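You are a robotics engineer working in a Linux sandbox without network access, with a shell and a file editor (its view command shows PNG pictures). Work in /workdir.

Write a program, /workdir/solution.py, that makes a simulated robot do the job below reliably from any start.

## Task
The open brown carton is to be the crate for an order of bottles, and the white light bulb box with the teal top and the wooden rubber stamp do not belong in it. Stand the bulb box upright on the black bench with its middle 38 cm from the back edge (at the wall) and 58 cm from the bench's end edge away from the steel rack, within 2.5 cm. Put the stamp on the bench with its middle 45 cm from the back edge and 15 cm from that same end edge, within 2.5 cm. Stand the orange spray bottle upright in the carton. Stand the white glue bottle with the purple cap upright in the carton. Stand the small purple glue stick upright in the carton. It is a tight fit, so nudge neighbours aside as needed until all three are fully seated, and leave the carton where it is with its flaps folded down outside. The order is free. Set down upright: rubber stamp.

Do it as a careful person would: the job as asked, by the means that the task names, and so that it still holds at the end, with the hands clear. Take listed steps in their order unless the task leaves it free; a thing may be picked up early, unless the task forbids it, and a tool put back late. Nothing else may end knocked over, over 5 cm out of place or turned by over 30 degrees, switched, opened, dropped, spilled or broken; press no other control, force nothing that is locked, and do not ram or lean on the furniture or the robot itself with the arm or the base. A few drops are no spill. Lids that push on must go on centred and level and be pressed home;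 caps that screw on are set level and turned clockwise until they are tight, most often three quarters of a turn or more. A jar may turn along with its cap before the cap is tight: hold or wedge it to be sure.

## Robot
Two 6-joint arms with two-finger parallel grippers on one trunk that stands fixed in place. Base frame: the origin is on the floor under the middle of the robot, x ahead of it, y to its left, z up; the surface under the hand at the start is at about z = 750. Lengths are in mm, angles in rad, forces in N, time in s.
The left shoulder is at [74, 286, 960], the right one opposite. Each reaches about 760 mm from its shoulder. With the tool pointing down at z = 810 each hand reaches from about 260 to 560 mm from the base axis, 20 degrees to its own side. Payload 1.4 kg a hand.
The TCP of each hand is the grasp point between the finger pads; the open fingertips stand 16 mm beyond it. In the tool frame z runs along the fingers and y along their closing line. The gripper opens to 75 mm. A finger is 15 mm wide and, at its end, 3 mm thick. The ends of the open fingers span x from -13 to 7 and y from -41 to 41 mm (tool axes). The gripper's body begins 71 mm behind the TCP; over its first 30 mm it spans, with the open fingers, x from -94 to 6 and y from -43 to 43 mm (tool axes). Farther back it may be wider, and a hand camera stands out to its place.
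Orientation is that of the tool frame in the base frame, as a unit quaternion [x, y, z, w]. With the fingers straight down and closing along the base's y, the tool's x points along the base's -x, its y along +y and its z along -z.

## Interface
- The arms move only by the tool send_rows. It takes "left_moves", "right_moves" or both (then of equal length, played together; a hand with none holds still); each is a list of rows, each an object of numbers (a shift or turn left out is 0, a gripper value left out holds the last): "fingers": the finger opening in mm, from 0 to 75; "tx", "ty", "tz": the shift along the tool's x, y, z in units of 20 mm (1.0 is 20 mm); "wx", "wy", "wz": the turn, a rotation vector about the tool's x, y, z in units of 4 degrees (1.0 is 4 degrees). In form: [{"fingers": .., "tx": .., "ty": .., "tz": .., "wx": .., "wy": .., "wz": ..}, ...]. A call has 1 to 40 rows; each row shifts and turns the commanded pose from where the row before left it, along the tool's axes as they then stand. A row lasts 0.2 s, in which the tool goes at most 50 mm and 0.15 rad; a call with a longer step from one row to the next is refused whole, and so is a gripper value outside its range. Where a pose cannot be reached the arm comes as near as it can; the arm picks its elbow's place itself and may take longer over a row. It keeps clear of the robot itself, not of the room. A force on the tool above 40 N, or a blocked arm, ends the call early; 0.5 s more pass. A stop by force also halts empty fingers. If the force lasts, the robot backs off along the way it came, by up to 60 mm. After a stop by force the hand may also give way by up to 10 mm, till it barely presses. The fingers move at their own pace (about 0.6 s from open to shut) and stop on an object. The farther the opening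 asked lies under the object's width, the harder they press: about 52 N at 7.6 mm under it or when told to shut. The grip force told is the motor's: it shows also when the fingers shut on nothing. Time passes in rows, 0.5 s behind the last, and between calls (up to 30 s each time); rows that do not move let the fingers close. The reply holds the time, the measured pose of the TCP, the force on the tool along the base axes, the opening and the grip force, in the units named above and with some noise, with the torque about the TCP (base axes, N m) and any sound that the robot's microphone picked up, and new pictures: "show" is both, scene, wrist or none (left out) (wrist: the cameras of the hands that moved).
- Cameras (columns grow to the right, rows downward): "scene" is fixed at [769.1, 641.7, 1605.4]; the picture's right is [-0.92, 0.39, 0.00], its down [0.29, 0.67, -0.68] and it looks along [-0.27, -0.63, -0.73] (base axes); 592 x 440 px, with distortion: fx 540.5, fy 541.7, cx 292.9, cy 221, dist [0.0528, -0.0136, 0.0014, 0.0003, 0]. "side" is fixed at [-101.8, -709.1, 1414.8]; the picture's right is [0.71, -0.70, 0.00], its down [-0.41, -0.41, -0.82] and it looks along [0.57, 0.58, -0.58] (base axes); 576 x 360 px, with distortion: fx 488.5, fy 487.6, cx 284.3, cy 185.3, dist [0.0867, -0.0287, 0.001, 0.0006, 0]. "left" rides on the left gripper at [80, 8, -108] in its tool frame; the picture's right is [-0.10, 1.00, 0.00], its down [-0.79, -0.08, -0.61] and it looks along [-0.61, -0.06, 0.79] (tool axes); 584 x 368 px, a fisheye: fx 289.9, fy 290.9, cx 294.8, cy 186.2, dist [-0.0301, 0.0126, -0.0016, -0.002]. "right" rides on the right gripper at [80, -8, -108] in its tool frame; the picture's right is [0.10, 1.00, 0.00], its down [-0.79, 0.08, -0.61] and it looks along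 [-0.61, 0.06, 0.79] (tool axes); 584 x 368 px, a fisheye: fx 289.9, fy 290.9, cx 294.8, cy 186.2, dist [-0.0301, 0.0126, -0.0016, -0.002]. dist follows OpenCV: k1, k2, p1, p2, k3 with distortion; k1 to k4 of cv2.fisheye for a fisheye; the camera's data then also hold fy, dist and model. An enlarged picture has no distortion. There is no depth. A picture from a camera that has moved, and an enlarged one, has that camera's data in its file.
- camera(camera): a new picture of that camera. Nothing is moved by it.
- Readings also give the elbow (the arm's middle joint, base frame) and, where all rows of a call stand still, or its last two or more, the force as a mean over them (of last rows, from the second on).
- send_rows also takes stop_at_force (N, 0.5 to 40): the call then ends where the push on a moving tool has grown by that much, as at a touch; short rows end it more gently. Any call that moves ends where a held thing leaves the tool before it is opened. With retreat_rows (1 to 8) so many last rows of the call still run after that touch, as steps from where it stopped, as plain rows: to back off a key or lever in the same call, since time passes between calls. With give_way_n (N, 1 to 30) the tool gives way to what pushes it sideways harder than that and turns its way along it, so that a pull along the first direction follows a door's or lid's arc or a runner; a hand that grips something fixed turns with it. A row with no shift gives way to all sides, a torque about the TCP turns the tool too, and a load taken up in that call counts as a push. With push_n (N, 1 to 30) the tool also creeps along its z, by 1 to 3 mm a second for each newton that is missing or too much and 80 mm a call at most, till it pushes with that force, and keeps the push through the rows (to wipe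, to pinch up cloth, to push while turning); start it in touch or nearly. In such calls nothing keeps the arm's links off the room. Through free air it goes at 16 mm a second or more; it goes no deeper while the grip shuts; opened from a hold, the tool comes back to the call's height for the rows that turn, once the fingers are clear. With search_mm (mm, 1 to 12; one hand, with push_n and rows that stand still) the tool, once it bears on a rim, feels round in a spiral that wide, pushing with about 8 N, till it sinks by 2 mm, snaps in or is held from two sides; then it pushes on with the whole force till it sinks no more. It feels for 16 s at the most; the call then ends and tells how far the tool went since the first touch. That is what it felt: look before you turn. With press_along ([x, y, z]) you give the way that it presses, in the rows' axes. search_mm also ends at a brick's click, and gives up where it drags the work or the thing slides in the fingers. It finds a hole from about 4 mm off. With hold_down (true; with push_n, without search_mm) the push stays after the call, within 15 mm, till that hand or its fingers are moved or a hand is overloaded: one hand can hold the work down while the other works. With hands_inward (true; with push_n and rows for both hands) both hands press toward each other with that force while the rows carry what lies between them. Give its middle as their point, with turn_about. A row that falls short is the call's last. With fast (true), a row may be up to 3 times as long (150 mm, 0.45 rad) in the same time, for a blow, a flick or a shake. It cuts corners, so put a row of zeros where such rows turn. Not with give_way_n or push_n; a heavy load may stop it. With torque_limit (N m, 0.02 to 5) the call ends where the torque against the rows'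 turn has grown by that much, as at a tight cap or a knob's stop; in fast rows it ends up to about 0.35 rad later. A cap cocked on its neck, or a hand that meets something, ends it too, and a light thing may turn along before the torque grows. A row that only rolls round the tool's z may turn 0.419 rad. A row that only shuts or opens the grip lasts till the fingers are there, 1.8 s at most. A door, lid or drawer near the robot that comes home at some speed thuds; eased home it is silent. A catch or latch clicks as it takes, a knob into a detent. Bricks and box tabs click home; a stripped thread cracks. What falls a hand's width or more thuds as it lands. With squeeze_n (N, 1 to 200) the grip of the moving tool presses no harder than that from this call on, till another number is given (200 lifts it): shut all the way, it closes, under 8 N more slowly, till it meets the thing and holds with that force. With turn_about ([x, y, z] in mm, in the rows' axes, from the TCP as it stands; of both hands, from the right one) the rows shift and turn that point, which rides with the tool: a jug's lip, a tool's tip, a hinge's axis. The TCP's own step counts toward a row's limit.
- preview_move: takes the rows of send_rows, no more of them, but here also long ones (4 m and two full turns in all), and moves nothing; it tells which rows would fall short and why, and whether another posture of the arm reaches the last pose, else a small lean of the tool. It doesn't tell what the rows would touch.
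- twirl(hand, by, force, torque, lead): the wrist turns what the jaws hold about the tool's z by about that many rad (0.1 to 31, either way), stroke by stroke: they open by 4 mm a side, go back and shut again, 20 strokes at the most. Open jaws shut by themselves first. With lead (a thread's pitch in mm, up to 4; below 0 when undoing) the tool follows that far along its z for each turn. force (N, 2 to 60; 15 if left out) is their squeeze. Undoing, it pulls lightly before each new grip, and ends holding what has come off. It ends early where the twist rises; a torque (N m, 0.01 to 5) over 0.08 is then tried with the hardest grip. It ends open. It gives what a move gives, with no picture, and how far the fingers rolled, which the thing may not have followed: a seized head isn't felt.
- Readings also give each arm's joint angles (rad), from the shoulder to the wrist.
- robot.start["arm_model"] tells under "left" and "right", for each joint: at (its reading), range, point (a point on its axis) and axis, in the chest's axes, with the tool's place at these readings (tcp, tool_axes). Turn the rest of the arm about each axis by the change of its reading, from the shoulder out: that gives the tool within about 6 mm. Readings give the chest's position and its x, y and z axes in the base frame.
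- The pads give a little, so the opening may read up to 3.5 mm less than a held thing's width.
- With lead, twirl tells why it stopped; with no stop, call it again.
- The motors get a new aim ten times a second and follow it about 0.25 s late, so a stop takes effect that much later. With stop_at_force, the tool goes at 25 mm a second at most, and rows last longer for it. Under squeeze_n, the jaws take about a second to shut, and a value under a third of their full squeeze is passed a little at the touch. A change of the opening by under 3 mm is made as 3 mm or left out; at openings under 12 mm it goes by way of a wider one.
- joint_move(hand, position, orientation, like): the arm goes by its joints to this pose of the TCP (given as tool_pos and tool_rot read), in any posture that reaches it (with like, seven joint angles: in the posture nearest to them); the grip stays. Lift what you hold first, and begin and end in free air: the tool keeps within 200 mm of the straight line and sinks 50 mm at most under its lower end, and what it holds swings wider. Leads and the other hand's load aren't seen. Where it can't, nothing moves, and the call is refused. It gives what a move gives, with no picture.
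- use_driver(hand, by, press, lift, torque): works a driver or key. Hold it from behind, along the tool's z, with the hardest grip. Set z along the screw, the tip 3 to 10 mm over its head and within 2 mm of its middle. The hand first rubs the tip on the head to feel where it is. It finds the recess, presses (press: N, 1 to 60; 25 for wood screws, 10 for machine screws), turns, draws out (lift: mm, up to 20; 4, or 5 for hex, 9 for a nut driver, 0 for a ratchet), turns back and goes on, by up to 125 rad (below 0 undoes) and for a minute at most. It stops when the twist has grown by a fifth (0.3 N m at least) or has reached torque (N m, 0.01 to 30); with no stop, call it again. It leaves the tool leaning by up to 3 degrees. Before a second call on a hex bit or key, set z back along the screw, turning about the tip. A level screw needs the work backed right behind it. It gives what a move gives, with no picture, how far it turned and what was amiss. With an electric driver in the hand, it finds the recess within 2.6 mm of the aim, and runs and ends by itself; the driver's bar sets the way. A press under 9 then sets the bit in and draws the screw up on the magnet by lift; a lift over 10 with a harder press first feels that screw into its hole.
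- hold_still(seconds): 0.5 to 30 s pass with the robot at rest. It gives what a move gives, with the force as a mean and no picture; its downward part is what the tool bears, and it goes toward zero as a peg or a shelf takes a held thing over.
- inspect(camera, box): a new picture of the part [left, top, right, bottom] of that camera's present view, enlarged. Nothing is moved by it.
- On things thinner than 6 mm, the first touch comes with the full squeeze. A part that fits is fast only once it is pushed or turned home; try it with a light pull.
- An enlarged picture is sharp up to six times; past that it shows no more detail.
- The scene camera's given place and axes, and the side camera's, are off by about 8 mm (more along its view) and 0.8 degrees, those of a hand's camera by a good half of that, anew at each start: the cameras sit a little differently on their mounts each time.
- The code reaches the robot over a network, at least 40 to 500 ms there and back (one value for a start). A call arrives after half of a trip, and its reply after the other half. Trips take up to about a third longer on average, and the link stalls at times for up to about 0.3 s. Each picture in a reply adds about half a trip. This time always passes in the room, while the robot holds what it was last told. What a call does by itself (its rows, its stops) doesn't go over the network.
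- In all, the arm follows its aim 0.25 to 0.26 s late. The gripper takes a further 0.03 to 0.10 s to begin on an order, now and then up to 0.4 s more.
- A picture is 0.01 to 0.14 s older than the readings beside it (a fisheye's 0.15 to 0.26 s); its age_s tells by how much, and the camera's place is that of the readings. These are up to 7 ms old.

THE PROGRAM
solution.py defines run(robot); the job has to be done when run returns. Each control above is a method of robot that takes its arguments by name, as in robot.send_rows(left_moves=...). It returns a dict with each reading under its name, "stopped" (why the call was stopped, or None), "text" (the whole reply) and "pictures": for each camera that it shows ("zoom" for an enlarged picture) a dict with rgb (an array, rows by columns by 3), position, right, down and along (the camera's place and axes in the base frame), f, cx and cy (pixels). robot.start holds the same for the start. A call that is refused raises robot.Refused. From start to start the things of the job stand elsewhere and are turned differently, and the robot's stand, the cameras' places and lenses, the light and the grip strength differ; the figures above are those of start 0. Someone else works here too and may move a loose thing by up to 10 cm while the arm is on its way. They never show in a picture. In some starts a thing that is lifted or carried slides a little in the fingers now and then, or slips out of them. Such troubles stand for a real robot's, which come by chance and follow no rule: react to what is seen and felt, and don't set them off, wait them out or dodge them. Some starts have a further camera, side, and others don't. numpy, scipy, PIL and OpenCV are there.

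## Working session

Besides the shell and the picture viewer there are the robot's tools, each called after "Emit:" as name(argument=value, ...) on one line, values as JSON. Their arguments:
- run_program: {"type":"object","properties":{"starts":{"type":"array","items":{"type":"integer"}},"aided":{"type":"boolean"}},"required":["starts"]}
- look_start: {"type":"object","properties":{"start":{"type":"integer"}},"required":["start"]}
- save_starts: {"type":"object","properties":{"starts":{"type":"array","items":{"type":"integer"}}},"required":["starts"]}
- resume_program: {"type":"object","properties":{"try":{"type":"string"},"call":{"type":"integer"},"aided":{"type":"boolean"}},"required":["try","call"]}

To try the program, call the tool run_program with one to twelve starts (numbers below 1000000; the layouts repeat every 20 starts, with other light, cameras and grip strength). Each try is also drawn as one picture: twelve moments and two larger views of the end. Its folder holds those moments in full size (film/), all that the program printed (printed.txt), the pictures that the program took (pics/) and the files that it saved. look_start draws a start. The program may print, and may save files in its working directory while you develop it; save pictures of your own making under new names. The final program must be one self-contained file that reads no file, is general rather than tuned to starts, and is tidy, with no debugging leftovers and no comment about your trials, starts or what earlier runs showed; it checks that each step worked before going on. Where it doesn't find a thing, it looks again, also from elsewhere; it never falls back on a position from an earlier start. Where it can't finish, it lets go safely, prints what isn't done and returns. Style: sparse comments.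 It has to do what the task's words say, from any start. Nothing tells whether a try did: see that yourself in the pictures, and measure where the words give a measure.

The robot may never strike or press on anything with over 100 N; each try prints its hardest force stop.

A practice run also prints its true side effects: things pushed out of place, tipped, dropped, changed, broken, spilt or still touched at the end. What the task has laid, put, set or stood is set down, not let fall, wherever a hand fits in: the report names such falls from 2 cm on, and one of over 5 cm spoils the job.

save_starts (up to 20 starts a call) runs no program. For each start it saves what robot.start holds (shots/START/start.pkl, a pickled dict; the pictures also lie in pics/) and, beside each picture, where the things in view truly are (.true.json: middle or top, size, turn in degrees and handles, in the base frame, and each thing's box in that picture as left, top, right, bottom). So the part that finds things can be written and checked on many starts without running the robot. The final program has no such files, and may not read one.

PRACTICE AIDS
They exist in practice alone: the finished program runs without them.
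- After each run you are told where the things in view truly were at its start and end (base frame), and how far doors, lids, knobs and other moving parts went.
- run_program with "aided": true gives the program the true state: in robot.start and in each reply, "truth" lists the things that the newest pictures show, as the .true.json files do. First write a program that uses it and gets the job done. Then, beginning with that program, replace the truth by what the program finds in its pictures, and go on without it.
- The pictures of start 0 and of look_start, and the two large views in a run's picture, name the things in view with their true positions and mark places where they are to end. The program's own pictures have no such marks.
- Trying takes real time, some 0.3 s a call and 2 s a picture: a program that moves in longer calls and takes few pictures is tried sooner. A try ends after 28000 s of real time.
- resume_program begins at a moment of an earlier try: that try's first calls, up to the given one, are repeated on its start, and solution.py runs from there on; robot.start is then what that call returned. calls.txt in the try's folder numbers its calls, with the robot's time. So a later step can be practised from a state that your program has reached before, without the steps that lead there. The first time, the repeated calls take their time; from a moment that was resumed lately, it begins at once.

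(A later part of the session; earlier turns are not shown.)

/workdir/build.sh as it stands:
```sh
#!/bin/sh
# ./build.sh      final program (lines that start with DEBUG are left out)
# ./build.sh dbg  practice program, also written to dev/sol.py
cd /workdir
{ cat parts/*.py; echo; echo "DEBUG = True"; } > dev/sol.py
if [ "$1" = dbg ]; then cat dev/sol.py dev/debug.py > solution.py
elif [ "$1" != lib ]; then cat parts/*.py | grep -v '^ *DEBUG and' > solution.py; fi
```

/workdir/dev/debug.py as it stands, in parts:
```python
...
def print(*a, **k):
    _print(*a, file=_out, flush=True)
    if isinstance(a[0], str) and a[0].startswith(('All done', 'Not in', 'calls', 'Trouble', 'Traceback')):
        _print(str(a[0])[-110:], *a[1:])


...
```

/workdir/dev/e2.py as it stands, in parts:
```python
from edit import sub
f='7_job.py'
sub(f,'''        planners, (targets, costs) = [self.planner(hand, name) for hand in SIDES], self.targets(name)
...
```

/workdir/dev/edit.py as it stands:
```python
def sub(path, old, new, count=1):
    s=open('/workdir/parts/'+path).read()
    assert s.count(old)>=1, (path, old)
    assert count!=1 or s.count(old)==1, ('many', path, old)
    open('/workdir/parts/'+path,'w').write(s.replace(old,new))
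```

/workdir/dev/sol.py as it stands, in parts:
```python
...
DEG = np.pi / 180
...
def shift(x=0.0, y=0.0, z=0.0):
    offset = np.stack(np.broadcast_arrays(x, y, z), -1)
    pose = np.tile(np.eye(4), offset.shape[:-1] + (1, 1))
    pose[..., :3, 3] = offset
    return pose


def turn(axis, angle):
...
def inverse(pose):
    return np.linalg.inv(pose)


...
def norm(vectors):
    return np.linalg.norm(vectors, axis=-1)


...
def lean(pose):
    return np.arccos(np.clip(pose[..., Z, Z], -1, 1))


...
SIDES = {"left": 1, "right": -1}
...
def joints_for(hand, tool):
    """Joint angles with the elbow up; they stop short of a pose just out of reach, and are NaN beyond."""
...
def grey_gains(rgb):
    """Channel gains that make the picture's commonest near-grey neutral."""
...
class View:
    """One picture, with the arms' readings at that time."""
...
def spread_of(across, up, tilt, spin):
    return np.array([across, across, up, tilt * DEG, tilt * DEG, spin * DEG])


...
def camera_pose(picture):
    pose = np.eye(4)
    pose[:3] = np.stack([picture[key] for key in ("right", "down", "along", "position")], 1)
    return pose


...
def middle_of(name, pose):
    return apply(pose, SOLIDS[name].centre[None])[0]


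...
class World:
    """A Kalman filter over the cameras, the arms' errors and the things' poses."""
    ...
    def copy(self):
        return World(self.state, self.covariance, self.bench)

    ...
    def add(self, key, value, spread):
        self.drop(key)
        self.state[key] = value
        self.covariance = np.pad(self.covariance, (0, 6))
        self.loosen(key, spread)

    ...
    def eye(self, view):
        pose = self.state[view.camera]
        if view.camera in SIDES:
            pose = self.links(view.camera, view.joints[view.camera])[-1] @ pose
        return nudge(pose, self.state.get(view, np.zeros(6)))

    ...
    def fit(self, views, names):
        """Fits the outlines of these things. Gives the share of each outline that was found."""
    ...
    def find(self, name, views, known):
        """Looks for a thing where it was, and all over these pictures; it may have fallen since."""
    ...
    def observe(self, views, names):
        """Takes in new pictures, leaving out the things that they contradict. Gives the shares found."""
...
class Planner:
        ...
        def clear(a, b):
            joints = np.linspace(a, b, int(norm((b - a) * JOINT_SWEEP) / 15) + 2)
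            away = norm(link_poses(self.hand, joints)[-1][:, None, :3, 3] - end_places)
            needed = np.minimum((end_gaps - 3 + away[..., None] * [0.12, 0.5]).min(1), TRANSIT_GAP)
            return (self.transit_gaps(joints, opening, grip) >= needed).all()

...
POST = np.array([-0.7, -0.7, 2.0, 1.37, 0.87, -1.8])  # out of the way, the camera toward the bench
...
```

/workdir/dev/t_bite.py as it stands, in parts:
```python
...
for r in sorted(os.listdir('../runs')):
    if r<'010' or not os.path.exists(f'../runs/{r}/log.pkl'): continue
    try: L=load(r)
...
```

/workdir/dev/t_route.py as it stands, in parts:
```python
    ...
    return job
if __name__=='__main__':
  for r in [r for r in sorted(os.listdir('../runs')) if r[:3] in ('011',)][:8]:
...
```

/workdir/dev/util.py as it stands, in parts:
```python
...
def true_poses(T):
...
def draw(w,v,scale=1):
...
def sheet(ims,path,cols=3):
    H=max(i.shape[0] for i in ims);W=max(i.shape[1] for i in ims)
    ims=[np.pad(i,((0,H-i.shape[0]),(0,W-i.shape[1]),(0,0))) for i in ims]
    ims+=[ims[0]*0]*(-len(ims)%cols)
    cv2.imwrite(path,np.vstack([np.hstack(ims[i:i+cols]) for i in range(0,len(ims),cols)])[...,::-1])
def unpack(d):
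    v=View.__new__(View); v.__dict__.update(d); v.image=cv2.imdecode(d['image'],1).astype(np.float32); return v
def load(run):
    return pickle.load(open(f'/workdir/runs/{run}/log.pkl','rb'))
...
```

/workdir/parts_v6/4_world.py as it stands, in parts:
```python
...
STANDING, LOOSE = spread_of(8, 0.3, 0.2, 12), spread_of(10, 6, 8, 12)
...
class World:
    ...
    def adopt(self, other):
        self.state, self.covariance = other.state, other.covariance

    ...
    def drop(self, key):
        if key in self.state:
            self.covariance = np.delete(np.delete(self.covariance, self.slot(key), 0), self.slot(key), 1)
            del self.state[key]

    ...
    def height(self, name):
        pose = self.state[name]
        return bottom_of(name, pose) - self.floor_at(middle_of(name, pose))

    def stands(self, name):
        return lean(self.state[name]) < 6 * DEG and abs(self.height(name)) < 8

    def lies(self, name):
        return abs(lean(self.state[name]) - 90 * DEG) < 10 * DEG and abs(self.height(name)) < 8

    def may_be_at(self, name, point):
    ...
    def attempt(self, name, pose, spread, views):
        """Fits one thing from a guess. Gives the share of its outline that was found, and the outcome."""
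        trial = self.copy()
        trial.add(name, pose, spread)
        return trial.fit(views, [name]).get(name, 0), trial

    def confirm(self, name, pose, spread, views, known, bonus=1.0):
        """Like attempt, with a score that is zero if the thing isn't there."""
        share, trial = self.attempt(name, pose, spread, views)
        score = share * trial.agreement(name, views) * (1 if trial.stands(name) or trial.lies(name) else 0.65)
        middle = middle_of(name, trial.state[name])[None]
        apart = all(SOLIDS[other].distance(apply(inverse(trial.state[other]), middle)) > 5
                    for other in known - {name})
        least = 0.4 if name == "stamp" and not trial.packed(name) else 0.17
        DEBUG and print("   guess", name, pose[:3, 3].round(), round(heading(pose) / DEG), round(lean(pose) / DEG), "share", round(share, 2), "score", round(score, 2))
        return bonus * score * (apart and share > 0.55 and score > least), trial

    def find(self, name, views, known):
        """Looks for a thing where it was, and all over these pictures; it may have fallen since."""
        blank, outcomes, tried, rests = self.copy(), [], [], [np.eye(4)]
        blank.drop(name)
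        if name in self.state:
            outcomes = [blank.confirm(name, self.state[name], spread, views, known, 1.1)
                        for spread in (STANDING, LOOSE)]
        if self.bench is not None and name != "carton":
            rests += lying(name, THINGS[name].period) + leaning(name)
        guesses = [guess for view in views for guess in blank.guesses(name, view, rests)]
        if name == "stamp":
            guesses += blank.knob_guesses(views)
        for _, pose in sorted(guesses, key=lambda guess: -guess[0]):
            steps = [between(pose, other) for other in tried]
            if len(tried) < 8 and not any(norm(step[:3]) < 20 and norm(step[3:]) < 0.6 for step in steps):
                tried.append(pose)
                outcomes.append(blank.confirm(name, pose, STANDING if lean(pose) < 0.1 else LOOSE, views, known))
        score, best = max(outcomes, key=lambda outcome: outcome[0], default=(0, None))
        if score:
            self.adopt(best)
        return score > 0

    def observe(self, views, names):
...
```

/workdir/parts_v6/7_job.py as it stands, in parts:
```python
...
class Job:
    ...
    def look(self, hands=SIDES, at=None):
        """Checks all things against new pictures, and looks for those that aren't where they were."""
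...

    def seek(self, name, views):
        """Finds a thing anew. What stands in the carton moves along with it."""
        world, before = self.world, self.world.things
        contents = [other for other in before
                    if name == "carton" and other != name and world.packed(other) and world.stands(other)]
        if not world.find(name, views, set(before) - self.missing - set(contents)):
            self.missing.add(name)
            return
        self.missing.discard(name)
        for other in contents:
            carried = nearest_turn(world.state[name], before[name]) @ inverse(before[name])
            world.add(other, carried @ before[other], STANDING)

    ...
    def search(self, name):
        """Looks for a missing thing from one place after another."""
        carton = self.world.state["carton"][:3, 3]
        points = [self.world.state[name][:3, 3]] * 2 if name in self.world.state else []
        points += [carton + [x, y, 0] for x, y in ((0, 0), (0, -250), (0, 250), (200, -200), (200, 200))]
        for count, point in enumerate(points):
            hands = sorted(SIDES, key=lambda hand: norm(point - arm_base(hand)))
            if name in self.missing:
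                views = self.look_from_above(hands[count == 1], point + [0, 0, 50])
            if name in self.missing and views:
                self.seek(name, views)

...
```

```bash
cd /workdir/dev && export OMP_NUM_THREADS=1 OPENBLAS_NUM_THREADS=1 && ls ../runs/029_start407531/pics | grep png | tr '\n' ' ' | cut -c1-2500; cat > t_rep.py <<'EOF'
from util import *
import os
R='../runs/029_start407531/pics/'
def pic(n):
    d=json.load(open(R+n+'.json')); d={k:np.array(v) if isinstance(v,list) else v for k,v in d.items()}
    d['rgb']=cv2.imread(R+n+'.png')[...,::-1].copy(); return d
e=[x for x in load('030_start407531') if x['n']>0][-1]
w=World(e['state'],e['cov'],e['bench'])
off=(w.state['carton']-true_poses(e['truth'].values())['carton'])[:3,3]*[1,1,0]
def put(n,x,y,z,yaw):
    P=shift(x,y,z)@turn(Z,yaw*DEG)
    w.add(n,shift(*off)@(P@shift(8.3) if n=='spray' else P),spread_of(1,.3,.2,2))
put('box',566,-132,750,-150);put('stamp',501,299,750,-75);put('spray',408,88,753.2,-75);put('glue',358,14,753.2,180);put('stick',357,62,753.2,0)
mount={}
for h in SIDES:
    v=[x for x in e['views'] if x['camera']==h][0]
    mount[h]=np.eye(4)
    s=SIDES[h]; mount[h][:3]=np.array([[-.1*s,1,0],[-.79,-.08*s,-.61],[-.61,-.06*s,.79],[80,8*s,-108]]).T
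    U,_,V=np.linalg.svd(mount[h][:3,:3]); mount[h][:3,:3]=U@V
gains={c:grey_gains(pic(n)['rgb']) for c,n in (('scene','327_scene'),('side','328_side'))}
def views(items):
    J={h:POST for h in SIDES}; out=[]
    for c,n in items:
        if c in SIDES: J[c]=joints_for(c,camera_pose(pic(n))@inverse(mount[c]))
    for c,n in items:
        p=pic(n); out.append(View(c,p,gains.get(c,grey_gains(p['rgb'])),J,{h:40 for h in SIDES}))
    return out
LOOKS=[[('scene','317_zoom'),('side','318_zoom'),('left','319_left')],[('scene','323_zoom'),('side','324_zoom'),('left','325_left')],[('scene','327_scene'),('side','328_side'),('left','329_left'),('right','330_right')]]
if __name__=='__main__':
    ims=[]
    for items in LOOKS:
        V=views(items); sh=w.observe(V,list(w.things)); print({k:round(float(v),2) for k,v in sh.items()})
        ims+=[draw(w,v) for v in V[:2]]
        t=w.copy(); ok=t.find('stick',V,set(w.things)); print(ok,(t.state['stick']-w.state['stick'])[:3,3],lean(t.state['stick'])/DEG)
    sheet(ims,'t.png',3)
EOF
python t_rep.py
```

```text
000_left.png 000_right.png 000_scene.png 000_side.png 008_scene.png 009_side.png 013_left.png 016_left.png 019_left.png 022_left.png 025_left.png 031_right.png 034_right.png 037_right.png 040_right.png 043_right.png 046_scene.png 047_side.png 048_left.png 049_right.png 050_scene.png 051_side.png 052_left.png 053_right.png 057_zoom.png 058_zoom.png 060_right.png 062_zoom.png 063_zoom.png 064_right.png 067_zoom.png 068_zoom.png 069_right.png 074_zoom.png 075_zoom.png 076_right.png 079_zoom.png 080_zoom.png 081_right.png 084_zoom.png 085_zoom.png 086_right.png 089_zoom.png 091_zoom.png 092_right.png 096_zoom.png 097_zoom.png 098_right.png 102_scene.png 103_side.png 104_left.png 105_right.png 110_zoom.png 111_zoom.png 112_left.png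 115_zoom.png 116_zoom.png 117_left.png 119_zoom.png 120_zoom.png 121_left.png 126_zoom.png 127_zoom.png 128_left.png 132_zoom.png 133_zoom.png 134_left.png 136_zoom.png 137_zoom.png 138_left.png 141_zoom.png 142_zoom.png 143_left.png 148_zoom.png 149_zoom.png 150_left.png 152_scene.png 153_side.png 154_left.png 155_right.png 160_zoom.png 161_zoom.png 162_right.png 164_zoom.png 165_zoom.png 166_right.png 168_zoom.png 169_zoom.png 170_right.png 175_zoom.png 176_zoom.png 177_right.png 180_zoom.png 181_zoom.png 182_right.png 184_zoom.png 185_zoom.png 186_right.png 189_zoom.png 190_zoom.png 191_right.png 193_zoom.png 194_zoom.png 195_right.png 198_zoom.png 199_zoom.png 200_right.png 204_zoom.png 205_zoom.png 207_right.png 210_scene.png 211_side.png 212_left.png 213_right.png 216_zoom.png 217_zoom.png 218_right.png 219_scene.png 220_side.png 222_zoom.png 223_zoom.png 224_right.png 225_scene.png 226_side.png 228_zoom.png 229_zoom.png 230_right.png 231_scene.png 232_side.png 236_zoom.png 237_zoom.png 238_right.png 239_scene.png 240_side.png 243_zoom.png 244_zoom.png 245_right.png 247_zoom.png 249_zoom.png 250_right.png 252_zoom.png 253_zoom.png 254_right.png 256_zoom.png 257_zoom.png 258_right.png 261_zoom.png 262_zoom.png 263_right.png 268_zoom.png 269_zoom.png 270_right.png 272_scene.png 273_side.png 274_left.png 275_right.png 278_zoom.png 279_zoom.png 280_left.png 282_zoom.png 283_zoom.png 284_left.png 286_zoom.png 287_zoom.png 288_left.png 293_zoom.png 294_zoom.png 295_left.png 298_zoom.png 299_zoom.png 300_left.png 302_zoom.png 303_zoom.png 304_left.png 307_zoom.png 308_zoom.png 309_left.png 312_zoom.png 313_zoom.png 314_left.png 317_zoom.png 318_zoom.png 319_left.png 323_zoom.png 324_zoom.png 325_left.png 327_scene.png 328_side.png 329
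{'carton': 0.91, 'box': 0.94, 'stamp': 0.89, 'stick': 0.79, 'glue': 0.9, 'spray': 0.91}
   guess stick [364.  60. 753.] 0 0 share 0.58 score 0.23
   guess stick [364.  60. 753.] 0 0 share 0.57 score 0.22
   guess stick [822. 275. 762.] -67 90 share 0.71 score 0.62
   guess stick [822. 208. 762.] -112 90 share 0.62 score 0.54
   guess stick [828. 242. 762.] -90 90 share 0.76 score 0.67
   guess stick [804. 300. 762.] -45 90 share 0.68 score 0.61
   guess stick [803. 183. 763.] -135 90 share 0.44 score 0.0
   guess stick [776. 320. 763.] -22 90 share 0.39 score 0.32
   guess stick [776. 167. 762.] -158 90 share 0.46 score 0.06
   guess stick [275. -46. 766.] 112 90 share 0 score 0.0
True [461.53 193.08   5.67] 88.06161852544254
{'carton': 0.93, 'box': 0.94, 'stamp': 0.93, 'stick': 0.78, 'glue': 0.92, 'spray': 0.95}
   guess stick [364.  60. 753.] -1 0 share 0.8 score 0.3
   guess stick [364.  60. 753.] -1 0 share 0.72 score 0.28
   guess stick [384. -77. 754.] -135 17 share 0.49 score 0.0
   guess stick [822. 275. 762.] -67 90 share 0.71 score 0.62
   guess stick [822. 208. 762.] -112 90 share 0.59 score 0.52
   guess stick [350. -77. 754.] 135 17 share 0 score 0.0
   guess stick [368. -83. 754.] 180 17 share 0.47 score 0.0
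   guess stick [343. -65. 754.] 90 17 share 0.13 score 0.0
   guess stick [828. 242. 762.] -90 90 share 0.75 score 0.64
   guess stick [804. 300. 762.] -45 90 share 0.69 score 0.62
True [461.96 193.16   5.76] 91.06361041870358
{'carton': 0.88, 'box': 0.86, 'stamp': 0.93, 'glue': 0.9, 'spray': 0.88}
   guess stick [364.  60. 753.] -1 0 share 0 score 0.0
   guess stick [364.  60. 753.] -1 0 share 0 score 0.0
   guess stick [352.  -2. 760.] 158 33 share 0 score 0.0
   guess stick [327.  58. 766.] 23 90 share 0 score -0.0
   guess stick [319. -20. 763.] 135 52 share 0.11 score 0.02
   guess stick [279. -20. 766.] 90 90 share 0.12 score -0.0
   guess stick [428. -49. 766.] -112 90 share 0.18 score 0.03
   guess stick [369.  21. 757.] 180 17 share 0 score 0.0
   guess stick [284.  10. 766.] 68 90 share 0.11 score -0.0
   guess stick [329.  21. 760.] 112 33 share 0.54 score 0.16
False [0. 0. 0.] 0.13467098898346153
```

```bash
cd /workdir/dev && export OMP_NUM_THREADS=1 OPENBLAS_NUM_THREADS=1 && cat > t_rep2.py <<'EOF'
import t_rep
from t_rep import *
def put2(n,x,y,z,yaw):
    P=shift(x,y,z)@turn(Z,yaw*DEG)
    w.add(n,shift(*off)@(P@shift(8.3) if n=='spray' else P),spread_of(1,.3,.2,2))
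put2('spray',401,244,750,-34);put2('glue',392,-284,750,-167)
def S(a,h,wide=False): 
    return [('scene',f'{a[0]:03d}_'+('scene' if wide else 'zoom')),('side',f'{a[1]:03d}_'+('side' if wide else 'zoom'))]+[(x,f'{k:03d}_{x}') for x,k in zip(h,a[2:])]
LOOKS=[(S((204,205,207),['right']),[]),(S((210,211,212,213),['left','right'],True),[]),(S((216,217,218),['right']),S((219,220),[],True)),(S((222,223,224),['right']),S((225,226),[],True)),(S((228,229,230),['right']),S((231,232),[],True))]
ims=[]
for items,extra in LOOKS:
    V=views(items+extra); sh=w.observe(V[:len(items)],list(w.things)); print(items[0],{k:round(float(v),2) for k,v in sh.items()})
    ims+=[draw(w,v) for v in V[:3]]
    t=w.copy(); ok=t.find('stick',V,set(w.things)); print(ok,(t.state['stick']-w.state['stick'])[:3,3],lean(t.state['stick'])/DEG)
sheet(ims[:9],'t.png',3)
EOF
python t_rep2.py
```

```text
('scene', '204_zoom') {'carton': 0.91, 'box': 0.88, 'stamp': 0.93, 'stick': 0.97, 'glue': 0.9, 'spray': 0.9}
   guess stick [363.  61. 754.] -1 0 share 0.96 score 0.78
   guess stick [363.  61. 754.] -1 0 share 0.95 score 0.75
   guess stick [822. 208. 763.] -112 90 share 0.32 score 0.14
   guess stick [822. 275. 762.] -67 90 share 0.45 score 0.23
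   guess stick [825. 241. 762.] -90 90 share 0.27 score 0.13
   guess stick [804. 300. 762.] -45 90 share 0.45 score 0.23
   guess stick [366.  57. 753.] 0 0 share 0.96 score 0.78
   guess stick [804. 183. 762.] -135 90 share 0.3 score 0.07
   guess stick [776. 320. 762.] -22 90 share 0.25 score 0.11
   guess stick [776. 166. 762.] -158 90 share 0.38 score 0.04
True [-0.41 -0.22  0.02] 0.2009880993977551
('scene', '210_scene') {'carton': 0.88, 'box': 0.88, 'stamp': 0.93, 'stick': 0.89, 'glue': 0.94, 'spray': 0.9}
   guess stick [363.  61. 754.] -1 0 share 0.89 score 0.59
   guess stick [363.  61. 754.] -1 0 share 0.86 score 0.59
   guess stick [294. -70. 766.] 158 90 share 0.44 score 0.03
   guess stick [376.  56. 760.] 180 52 share 0.24 score 0.06
   guess stick [327. 155. 760.] 45 52 share 0.09 score 0.0
   guess stick [347. 169. 760.] 23 52 share 0.14 score 0.03
   guess stick [387. 128. 760.] -22 33 share 0.28 score 0.07
   guess stick [400. 173. 760.] -22 52 share 0.12 score 0.03
   guess stick [374. 176. 760.] 0 52 share 0.19 score 0.03
   guess stick [311. 114. 760.] 90 52 share 0.12 score 0.01
True [-2.25 -4.22 -4.13] 0.20388094716054084
('scene', '216_zoom') {'carton': 0.89, 'box': 0.91, 'stick': 0.75, 'glue': 0.94, 'spray': 0.39}
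   guess stick [363.  61. 754.] -1 0 share 0.89 score 0.57
   guess stick [363.  61. 754.] -1 0 share 0.92 score 0.61
   guess stick [399. 125. 757.] -135 33 share 0 score 0.0
   guess stick [294. -71. 766.] 158 90 share 0.19 score 0.0
   guess stick [410. 143. 757.] -90 33 share 0 score 0.0
   guess stick [352.  69. 766.] 0 90 share 0.64 score 0.3
   guess stick [271. -50. 766.] 135 90 share 0.14 score 0.02
   guess stick [353.  33. 757.] 158 17 share 0.93 score 0.42
   guess stick [387. 147. 757.] -22 33 share 0.38 score 0.09
   guess stick [384.  62. 766.] -22 90 share 0.41 score 0.17
True [-3.   -5.63 -2.75] 2.379648474257872
('scene', '222_zoom') {'carton': 0.88, 'box': 0.91, 'stick': 0.76, 'glue': 0.93, 'spray': 0.41}
   guess stick [363.  61. 754.] -1 0 share 0.89 score 0.56
   guess stick [363.  61. 754.] -1 0 share 0.93 score 0.61
   guess stick [294. -70. 766.] 158 90 share 0.23 score 0.01
   guess stick [388. 148. 754.] -67 17 share 0 score 0.0
   guess stick [352.  68. 766.] 0 90 share 0.54 score 0.25
   guess stick [271. -50. 766.] 135 90 share 0.15 score 0.02
   guess stick [353.  33. 757.] 158 17 share 0.93 score 0.4
   guess stick [384.  62. 766.] -22 90 share 0.37 score 0.09
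   guess stick [325. -82. 766.] 158 90 share 0.29 score 0.02
   guess stick [352. -87. 766.] 180 90 share 0.22 score 0.01
True [-2.33 -4.97 -2.38] 1.9306506247897184
('scene', '228_zoom') {'carton': 0.88, 'box': 0.89, 'stick': 0.8, 'glue': 0.93, 'spray': 0.39}
   guess stick [363.  61. 754.] -1 0 share 0.91 score 0.58
   guess stick [363.  61. 754.] -1 0 share 0.9 score 0.48
   guess stick [294. -71. 766.] 158 90 share 0.22 score 0.0
   guess stick [352.  68. 766.] 0 90 share 0.42 score 0.16
   guess stick [271. -51. 766.] 135 90 share 0.15 score 0.02
   guess stick [353.  33. 757.] 158 17 share 0.94 score 0.64
   guess stick [384.  62. 766.] -22 90 share 0.81 score 0.32
   guess stick [384.  92. 763.] -22 52 share 0.86 score 0.29
   guess stick [343.   3. 760.] 158 33 share 0.75 score 0.32
   guess stick [352. -87. 766.] 180 90 share 0.24 score 0.04
True [-0.   -0.6   0.06] 0.06611904259210666
```

View /workdir/dev/t.png

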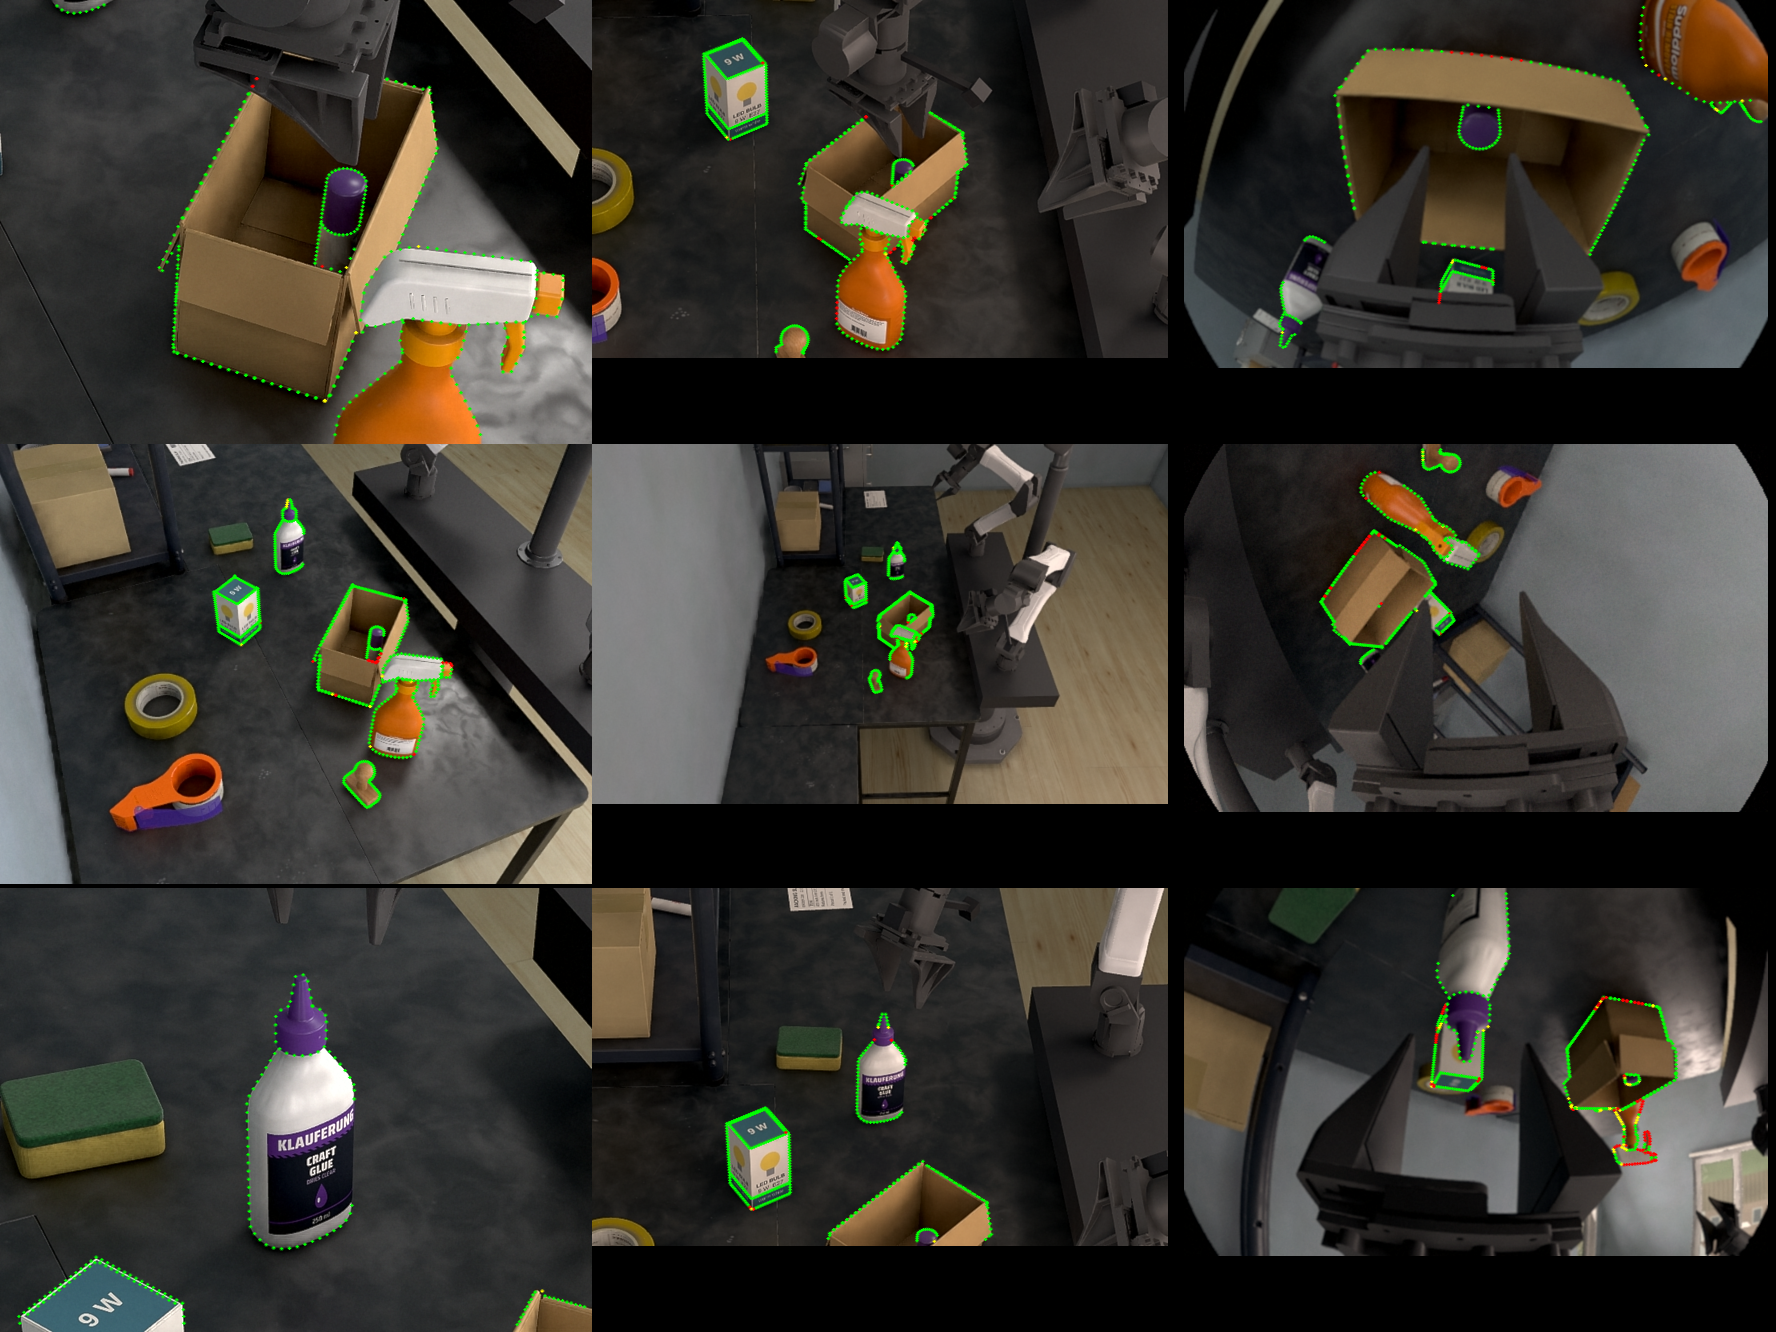

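```bash
cd /workdir/dev && export OMP_NUM_THREADS=1 OPENBLAS_NUM_THREADS=1 && cat > t_ph.py <<'EOF'
from util import *
import os
sol.DEBUG=False
rec=[]
_c=World.confirm
def conf(self,name,pose,spread,views,known,bonus=1.0):
    s,t=_c(self,name,pose,spread,views,known,bonus)
    rec.append((s,t.copy().fit(views,[name]).get(name,0) if s else 0,t.state[name],bonus)); return s,t
World.confirm=conf
runs=[r for r in sorted(os.listdir('../runs')) if r[:3] in ('010','011','015','028','030','024') and os.path.exists(f'../runs/{r}/log.pkl')]
part=int(sys.argv[1]); names=sys.argv[2].split(',')
for r in runs[part::2]:
    L=[e for e in load(r) if e['n']>0 and e['at'] is None and e['bench'] is not None]
    for e in L[-2:]:
        views=[unpack(v) for v in e['views']]
        for n in names:
            if n not in e['state']: continue
            w=World(e['state'],e['cov'],e['bench']); w.observe(views,list(w.things)); P=w.state[n]; rec.clear()
            w.find(n,views,set(w.things))
            true=max([s for s,_,p,b in rec if norm(middle_of(n,p)-middle_of(n,P))<12 and abs(lean(p)-lean(P))<.1],default=0)
            ph=[(round(s,2),round(sh,2),middle_of(n,p).round().tolist(),round(lean(p)/DEG),round(norm(middle_of(n,p)-middle_of(n,P)))) for s,sh,p,b in rec if s>0 and not(norm(middle_of(n,p)-middle_of(n,P))<12 and abs(lean(p)-lean(P))<.1)]
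            print(r,e['n'],n,'true',round(true,2),'WRONG' if ph and max(ph)[0]>true else '',[tuple(float(x) if not isinstance(x,list) else x for x in p) for p in sorted(ph)[::-1][:2]],flush=True)
EOF
(timeout 560 python t_ph.py 0 stick > o1.txt 2>&1 &) ; timeout 560 python t_ph.py 1 stick > o2.txt 2>&1; sleep 15; cat o1.txt o2.txt | wc -l; cat o1.txt o2.txt | grep -v '\[\]$' | cut -c1-190
```

```text
76
010_start27 73 stick true 0.6  [(0.35, 0.83, [496.0, 89.0, 805.0], 10.0, 8.0), (0.28, 0.84, [492.0, 79.0, 805.0], 6.0, 5.0)]
010_start42 60 stick true 0.8  [(0.47, 0.87, [497.0, 94.0, 804.0], 15.0, 10.0), (0.46, 0.88, [497.0, 91.0, 803.0], 11.0, 7.0)]
010_start42 71 stick true 0.85  [(0.47, 0.9, [498.0, 72.0, 804.0], 16.0, 12.0), (0.38, 0.8, [493.0, 82.0, 802.0], 14.0, 7.0)]
010_start45 55 stick true 0.78  [(0.47, 0.9, [375.0, -33.0, 802.0], 10.0, 5.0), (0.45, 0.83, [368.0, -57.0, 801.0], 24.0, 21.0)]
010_start48 51 stick true 0.66  [(0.43, 0.93, [487.0, 11.0, 802.0], 9.0, 6.0)]
011_start44 53 stick true 0.0 WRONG [(0.24, 0.0, [487.0, -32.0, 803.0], 8.0, 4.0)]
011_start44 54 stick true 0.49  [(0.28, 0.72, [484.0, -12.0, 803.0], 20.0, 16.0)]
011_start52 11 stick true 0.58  [(0.24, 0.65, [471.0, -523.0, 763.0], 92.0, 105.0)]
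011_start57 42 stick true 0.77  [(0.37, 0.8, [456.0, 26.0, 798.0], 33.0, 5.0)]
011_start57 53 stick true 0.79  [(0.37, 0.8, [465.0, 40.0, 804.0], 19.0, 13.0)]
011_start59 62 stick true 0.6  [(0.33, 0.86, [540.0, 41.0, 803.0], 11.0, 8.0), (0.31, 0.86, [533.0, 29.0, 803.0], 10.0, 7.0)]
011_start59 73 stick true 0.66  [(0.35, 0.81, [542.0, 43.0, 804.0], 14.0, 10.0), (0.33, 0.85, [545.0, 33.0, 803.0], 14.0, 9.0)]
015_start101 98 stick true 0.73  [(0.4, 0.84, [427.0, 50.0, 804.0], 18.0, 12.0), (0.38, 0.83, [443.0, 55.0, 803.0], 26.0, 18.0)]
015_start110 86 stick true 0.82  [(0.47, 0.84, [396.0, -42.0, 803.0], 11.0, 8.0), (0.38, 0.73, [399.0, -42.0, 806.0], 10.0, 10.0)]
015_start84 79 stick true 0.41 WRONG [(0.44, 0.71, [467.0, -11.0, 794.0], 43.0, 22.0), (0.36, 0.63, [481.0, -4.0, 800.0], 22.0, 20.0)]
015_start87 65 stick true 0.87  [(0.52, 0.95, [507.0, 65.0, 799.0], 9.0, 8.0), (0.52, 0.92, [505.0, 66.0, 799.0], 7.0, 7.0)]
015_start87 74 stick true 0.91  [(0.53, 0.95, [506.0, 64.0, 798.0], 9.0, 10.0), (0.53, 0.94, [505.0, 73.0, 799.0], 9.0, 3.0)]
015_start92 52 stick true 0.69  [(0.45, 0.8, [445.0, -84.0, 805.0], 9.0, 8.0)]
015_start98 88 stick true 0.25 WRONG [(0.49, 0.83, [529.0, -13.0, 791.0], 44.0, 19.0), (0.41, 0.8, [536.0, -13.0, 797.0], 13.0, 13.0)]
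028_start845570 72 stick true 0.83  [(0.49, 0.88, [367.0, 5.0, 801.0], 20.0, 17.0), (0.48, 0.85, [363.0, 10.0, 800.0], 14.0, 13.0)]
010_start33 42 stick true 0.63  [(0.38, 0.85, [509.0, -114.0, 802.0], 6.0, 4.0), (0.37, 0.85, [504.0, -120.0, 802.0], 7.0, 4.0)]
010_start33 53 stick true 0.59  [(0.34, 0.76, [512.0, -106.0, 806.0], 18.0, 13.0), (0.34, 0.68, [517.0, -110.0, 805.0], 23.0, 13.0)]
010_start58 38 stick true 0.64  [(0.3, 0.81, [533.0, 25.0, 801.0], 13.0, 8.0)]
010_start58 49 stick true 0.4  [(0.24, 0.72, [540.0, 27.0, 798.0], 43.0, 11.0)]
011_start49 91 stick true 0.5  [(0.38, 0.82, [537.0, -84.0, 806.0], 11.0, 9.0)]
011_start51 42 stick true 0.69  [(0.4, 0.84, [411.0, 20.0, 801.0], 18.0, 14.0), (0.36, 0.81, [411.0, 33.0, 799.0], 15.0, 11.0)]
011_start51 53 stick true 0.73  [(0.39, 0.79, [407.0, 14.0, 804.0], 29.0, 21.0)]
011_start56 54 stick true 0.32 WRONG [(0.42, 0.71, [465.0, -120.0, 787.0], 53.0, 18.0), (0.23, 0.83, [471.0, -118.0, 800.0], 8.0, 5.0)]
011_start58 60 stick true 0.62  [(0.28, 0.71, [557.0, -10.0, 805.0], 36.0, 17.0)]
011_start58 71 stick true 0.45  [(0.33, 0.87, [552.0, -35.0, 797.0], 9.0, 11.0), (0.25, 0.83, [558.0, -29.0, 799.0], 11.0, 7.0)]
015_start104 80 stick true 0.63  [(0.32, 0.85, [502.0, -26.0, 803.0], 12.0, 9.0), (0.32, 0.81, [503.0, -13.0, 805.0], 11.0, 5.0)]
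015_start89 95 stick true 0.28  [(0.2, 0.68, [547.0, -76.0, 805.0], 11.0, 8.0)]
015_start99 94 stick true 0.67  [(0.43, 0.89, [555.0, 64.0, 802.0], 16.0, 7.0)]
015_start99 95 stick true 0.71  [(0.28, 0.66, [571.0, 28.0, 795.0], 56.0, 35.0), (0.22, 0.56, [579.0, 37.0, 796.0], 54.0, 34.0)]
028_start503003 72 stick true 0.63  [(0.37, 0.84, [466.0, -9.0, 803.0], 6.0, 5.0), (0.29, 0.65, [461.0, -18.0, 802.0], 31.0, 7.0)]
028_start722216 60 stick true 0.56  [(0.37, 0.8, [446.0, -118.0, 800.0], 8.0, 10.0), (0.34, 0.77, [445.0, -122.0, 800.0], 14.0, 13.0)]
```

```bash
cd /workdir/dev && export OMP_NUM_THREADS=1 OPENBLAS_NUM_THREADS=1 && cat > e4.py <<'EOF'
from edit import sub
f='4_world.py'
sub(f,'''    def find(self, name, views, known):
        """Looks for a thing where it was, and all over these pictures; it may have fallen since."""
        blank, outcomes, tried, rests = self.copy(), [], [], [np.eye(4)]
        blank.drop(name)
        if name in self.state:
            outcomes = [blank.confirm(name, self.state[name], spread, views, known, 1.1)
                        for spread in (STANDING, LOOSE)]
''','''    def find(self, name, views, known, closely=False):
        """Looks for a thing where it was, and all over these pictures; it may have fallen since.

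        While its old place is hidden only a clear match counts, and a slant needs a close look.
        """
        blank, outcomes, tried, rests, hidden = self.copy(), [], [], [np.eye(4)], False
        blank.drop(name)
        if name in self.state:
            hidden = not blank.attempt(name, self.state[name], STANDING, views)[0]
            outcomes = [blank.confirm(name, self.state[name], spread, views, known, 1.1)
                        for spread in (STANDING, LOOSE)]
''')
sub(f,'''        if score:
            self.adopt(best)
        return score > 0
''','''        found = score > 0.45 * hidden and (closely or best.settled(name))
        if found:
            self.adopt(best)
        return found
''')
sub(f,'''    def lies(self, name):
        return abs(lean(self.state[name]) - 90 * DEG) < 10 * DEG and abs(self.height(name)) < 8
''','''    def settled(self, name):
        """Whether a thing stands or lies flat."""
        lies = abs(lean(self.state[name]) - 90 * DEG) < 10 * DEG and abs(self.height(name)) < 8
        return lies or self.stands(name)
''')
sub(f,'''(1 if trial.stands(name) or trial.lies(name) else 0.65)''','''(1 if trial.settled(name) else 0.65)''')
f='7_job.py'
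sub(f,'''    def seek(self, name, views):''','''    def seek(self, name, views, closely=False):''')
sub(f,'''set(before) - self.missing - set(contents)):''','''set(before) - self.missing - set(contents), closely):''')
sub(f,'''            if name in self.missing and views:
                self.seek(name, views)''','''            if name in self.missing and views:
                self.seek(name, views, closely=True)''')
EOF
python e4.py; grep -n "\.lies(\|settled" ../parts/*.py; cd ..; ./build.sh lib; cd dev; cat > t_ph2.py <<'EOF'
from util import *
import os
sol.DEBUG=False
runs=[r for r in sorted(os.listdir('../runs')) if r[:3] in ('010','011','015','028','030','024') and os.path.exists(f'../runs/{r}/log.pkl')]
part=int(sys.argv[1]); names=sys.argv[2].split(',')
for r in runs[part::2]:
    L=[e for e in load(r) if e['n']>0 and e['at'] is None and e['bench'] is not None]
    for e in L[-2:]:
        views=[unpack(v) for v in e['views']]
        for n in names:
            if n not in e['state']: continue
            w=World(e['state'],e['cov'],e['bench']); sh=w.observe(views,list(w.things)); P=w.state[n]
            ok=w.find(n,views,set(w.things)); p=w.state[n]
            good=norm(middle_of(n,p)-middle_of(n,P))<8 and abs(lean(p)-lean(P))<.1
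            print(r,e['n'],n,'share',round(sh.get(n,-1),2),'ok' if ok and good else 'WRONG' if ok else 'unsure',(middle_of(n,p)-middle_of(n,P)).round(),round(lean(p)/DEG),flush=True)
EOF
(timeout 560 python t_ph2.py 0 stick,glue > o1.txt 2>&1 &) ; timeout 560 python t_ph2.py 1 stick,glue > o2.txt 2>&1; sleep 15; cat o1.txt o2.txt | wc -l; cat o1.txt o2.txt | grep -v ' ok ' | cut -c1-190
```

```text
../parts/4_world.py:167:            rows, settled = [], attempt > 0
../parts/4_world.py:172:                    settled &= np.median(doubt / noise) < 2
../parts/4_world.py:188:            if settled:
../parts/4_world.py:220:    def settled(self, name):
../parts/4_world.py:296:        score = share * trial.agreement(name, views) * (1 if trial.settled(name) else 0.65)
../parts/4_world.py:326:        found = score > 0.45 * hidden and (closely or best.settled(name))
152
010_start27 72 stick share -1 unsure [0. 0. 0.] 0
010_start45 54 stick share -1 unsure [0. 0. 0.] 0
011_start44 53 stick share -1 unsure [0. 0. 0.] 0
015_start101 97 stick share -1 unsure [0. 0. 0.] 0
015_start110 85 stick share -1 unsure [0. 0. 0.] 0
015_start84 78 stick share -1 unsure [0. 0. 0.] 0
015_start84 79 stick share 0.82 unsure [0. 0. 0.] 0
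015_start92 51 stick share -1 unsure [0. 0. 0.] 0
015_start98 87 stick share -1 unsure [0. 0. 0.] 0
015_start98 88 stick share 0.73 unsure [0. 0. 0.] 0
024_start20461 58 stick share -1 unsure [0. 0. 0.] 0
028_start845570 71 stick share -1 unsure [0. 0. 0.] 0
010_start58 38 stick share 0.83 WRONG [-2. -5. -7.] 1
011_start49 90 stick share -1 unsure [0. 0. 0.] 0
011_start54 53 stick share -1 unsure [0. 0. 0.] 0
011_start56 53 stick share -1 unsure [0. 0. 0.] 0
011_start56 54 stick share 0.64 unsure [0. 0. 0.] 0
011_start66 62 stick share -1 unsure [0. 0. 0.] 3
015_start104 79 stick share -1 unsure [0. 0. 0.] 0
015_start117 76 stick share -1 unsure [0. 0. 0.] 0
015_start86 74 stick share -1 unsure [0. 0. 0.] 2
015_start86 75 stick share 0.77 unsure [0. 0. 0.] 2
015_start89 94 stick share -1 unsure [0. 0. 0.] 0
015_start93 85 stick share -1 unsure [0. 0. 0.] 0
015_start93 86 stick share 0.58 unsure [0. 0. 0.] 0
015_start99 94 glue share 0.08 unsure [0. 0. 0.] 0
015_start99 95 glue share 0.09 unsure [0. 0. 0.] 0
028_start503003 71 stick share -1 unsure [0. 0. 0.] 0
028_start722216 71 stick share 0.73 unsure [0. 0. 0.] 0
```

```bash
cd /workdir/dev && export OMP_NUM_THREADS=1 OPENBLAS_NUM_THREADS=1 && cat > e5.py <<'EOF'
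from edit import sub
f='4_world.py'
sub(f,'''    def settled(self, name):
        """Whether a thing stands or lies flat."""
''','''    def stands_or_lies(self, name):
''')
sub(f,'trial.settled(name)','trial.stands_or_lies(name)')
sub(f,'best.settled(name)','best.stands_or_lies(name)')
sub(f,'''            outcomes = [blank.confirm(name, self.state[name], spread, views, known, 1.1)
                        for spread in (STANDING, LOOSE)]
''','''            outcomes = [blank.confirm(name, self.state[name], spread, views, known, bonus)
                        for spread, bonus in ((STANDING, 1.25), (LOOSE, 1.1))]
''')
EOF
python e5.py; cd ..; ./build.sh lib; grep -n -E "PLAN|NOTE|Trouble|#9[0-9]|All done|Not in" runs/015_start99/log.txt | cut -c1-260 | tail -22; cd dev; cat > t_rep3.py <<'EOF'
from t_rep import *
sol.DEBUG=False
for items in LOOKS[:2]: w.observe(views(items),list(w.things))
V=views(LOOKS[2]); print(w.observe(V,list(w.things)).keys())
for c in (False,True):
    t=w.copy(); print(t.find('stick',V,set(w.things),c), lean(t.state['stick'])/DEG)
EOF
python t_rep3.py
```

```text
53:PLAN box right parks 5.8 4.4 tilt 25 [ -0.  -6. 103.] [ 564. -234.  750.] 0
81:PLAN stamp left  3.0 2.4 tilt 25 [ 0.  0. 62.] [647. 326. 750.] 0
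110:PLAN box right  1.0 0.8 tilt 55 [ 0.  0. 88.] [ 715. -105.  750.] 0
178:PLAN stick right parks 0.4 6.7 tilt 48 [ 0.  0. 76.] [ 535. -144.  750.] 0
191:   NOTE tipping stick [ 640. -129.  783.]
192:Trouble: drill: dropped.
207:PLAN stick right parks 3.2 9.7 tilt 60 [ 0. 10. 86.] [416. 217. 750.] 0
235:PLAN stick left  0.5 3.4 tilt 40 [ 0.  0. 76.] [540.  47. 753.] 0
271:PLAN glue right  0.4 1.9 tilt 48 [ -1.   2. 143.] [563. 110. 753.] 0
284:   NOTE tipping glue [ 427. -221.  795.]
286:Trouble: drill: dropped.
326:   NOTE belief moved spray 46
327:PLAN spray left  0.5 2.8 tilt 45 [  0.   0. 209.] [498.  38. 753.] 0
340:Trouble: the spray bottle has moved.
390:PLAN spray left  0.4 2.8 tilt 45 [  0.   0. 209.] [501.  40. 753.] 0
441:   #90 call 434 t=1011 carton@[530.  49.] 45.0 off [-1.7 20. ] | box [ 2.1  0.6 -0.2] y-0 l0.4/0 | stamp [-0.8  0.9 -0.9] y0 l0.1/0 | stick [ 0.6 -0.3 -0.2] y0 l0.3/0 | glue [214.  -22.4 816.2] y78 l0.0/90 | spray [ 0.9  0.6 -0.5] y-0 l0.2/0
445:   #91 call 439 t=1031 carton@[530.  49.] 45.0 off [-1.8 20. ] | box [ 2.2  0.5 -0.2] y-0 l0.4/0 | stamp [-0.7  0.9 -0.9] y0 l0.1/0 | stick [ 0.9 -0.3 -0.2] y0 l0.3/0 | glue [214.  -22.4 816.2] y78 l0.0/90 | spray [ 0.9  0.6 -0.5] y0 l0.3/0
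449:   #92 call 443 t=1047 carton@[530.  49.] 45.0 off [-1.7 20. ] | box [ 2.2  0.5 -0.2] y-0 l0.4/0 | stamp [-0.8  1.  -0.9] y0 l0.1/0 | stick [ 0.7 -0.4 -0.2] y0 l0.3/0 | glue [214.  -22.3 816.2] y78 l0.0/90 | spray [ 0.8  0.5 -0.5] y0 l0.3/0
454:   #93 call 447 t=1062 carton@[530.  49.] 45.0 off [-1.6 20.1] | box [ 2.1  0.3 -0.2] y0 l0.4/0 | stamp [-0.9  0.8 -0.9] y0 l0.1/0 | stick [ 0.6 -0.5 -0.2] y0 l0.3/0 | glue [213.9 -22.4 816.2] y78 l0.0/90 | spray [ 0.6  0.3 -0.6] y0 l0.3/0
458:   #94 call 451 t=1076 carton@[530.  49.] 45.0 off [-1.7 20.2] | box [ 2.3  0.4 -0.2] y0 l0.4/0 | stamp [-0.8  0.7 -0.9] y0 l0.1/0 | stick [ 0.6 -0.7 -0.2] y0 l0.3/0 | glue [213.9 -22.5 816.2] y78 l0.0/90 | spray [ 0.6 -0.2 -0.7] y0 l0.3/0
463:   #95 call 455 t=1092 carton@[530.  49.] 45.0 off [-1.6 20.1] | box [ 2.1  0.4 -0.2] y0 l0.4/0 | stamp [-0.9  0.8 -0.9] y0 l0.1/0 | stick [ 0.7 -0.4 -0.2] y0 l0.3/0 | glue [213.8 -22.4 816.2] y78 l0.0/90 | spray [ 0.5  0.1 -0.7] y0 l0.3/0
466:Not in place: glue bottle.
dict_keys(['carton', 'box', 'stamp', 'glue', 'spray'])
False 0.13467098898346153
False 0.13467098898346153
```

```bash
cd /workdir && ./build.sh dbg
```

```text
(no output)
```

Emit:
resume_program(try="017_start934573", call=311, aided=true)

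```text
start 934573: the program ran to its end; ended at 1266 s after 252 calls; force stops 0; side effects: spray tipped; bin was pushed out of place; picture: runs/031_start934573/film.png
truly, at the start (base frame, mm): light bulb box middle [452.0, -128.0, 808.0], turned -90.0 degrees; black bench top top [760.0, -110.0, 750.0], turned -90.0 degrees; rubber stamp middle [501.0, -79.0, 792.0], turned -90.0 degrees; small spray bottle middle [462.0, 205.0, 862.0], turned -78.0 degrees; glue bottle middle [412.0, -248.0, 837.0], turned 5.0 degrees; glue stick middle [607.0, -471.0, 798.0], turned 83.0 degrees; order carton front flap middle [414.0, -166.0, 843.0], turned to 255.0 degrees (shut 0.0, open 125.0); order carton left flap middle [439.0, -59.0, 846.0], turned to 255.0 degrees (shut 0.0, open 125.0); small spray bottle trigger middle [456.0, 235.0, 930.0], turned to -0.0 degrees (shut 0.0, open 20.0); order carton right flap middle [521.0, -141.0, 846.0], turned to 255.0 degrees (shut 0.0, open 125.0); order carton middle [480.0, -100.0, 810.0], turned -45.0 degrees; order carton back flap middle [546.0, -34.0, 843.0], turned to 255.0 degrees (shut 0.0, open 125.0)
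truly, at the end (base frame, mm): light bulb box middle [676.0, -278.0, 805.0], turned 90.0 degrees; black bench top top [760.0, -110.0, 750.0], turned -90.0 degrees; rubber stamp middle [603.0, 149.0, 789.0], turned -30.0 degrees; small spray bottle middle [377.0, 465.0, 93.0], turned 87.0 degrees; order carton top [458.0, -101.0, 754.0], turned -44.0 degrees; glue bottle middle [425.0, -136.0, 841.0], turned -59.0 degrees; glue stick middle [499.0, -100.0, 766.0], turned -48.0 degrees; order carton front flap middle [393.0, -169.0, 843.0], turned to 254.8 degrees (shut 0.0, open 125.0); order carton right flap middle [499.0, -142.0, 846.0], turned to 254.9 degrees (shut 0.0, open 125.0); order carton left flap middle [416.0, -61.0, 846.0], turned to 255.0 degrees (shut 0.0, open 125.0); order carton middle [457.0, -101.0, 810.0], turned -44.0 degrees
truly, parts that move: order carton front flap turns from 0 (shut) to 125 (open) degrees: 255 at the start, 254.8 to 255 on the way, 254.8 at the end; order carton left flap turns from 0 (shut) to 125 (open) degrees: 255 at the start, 255 to 255 on the way, 255 at the end; small spray bottle trigger turns from 0 (shut) to 20 (open) degrees: -0 at the start, -0 to -0 on the way, -0 at the end; order carton right flap turns from 0 (shut) to 125 (open) degrees: 255 at the start, 254.9 to 255 on the way, 254.9 at the end; order carton back flap turns from 0 (shut) to 125 (open) degrees: 255 at the start, 255 to 262 on the way, 262 at the end; tape dispenser hub spring slides from 0 (shut) to 3 (open) mm: 1.1 at the start, 1.1 to 1.1 on the way, 1.1 at the end; tape dispenser guard turns from 10 (shut) to 80 (open) degrees: 0 at the start, 0 to 0 on the way, 0 at the end
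Trouble: the glue stick was not gripped.
uble: stopped in row 9 (right hand): the held thing left the tool; the commanded pose is now the measured one.
Not in place: glue stick, spray bottle.
calls 247 pics 150 t 1266 cpu 185
```

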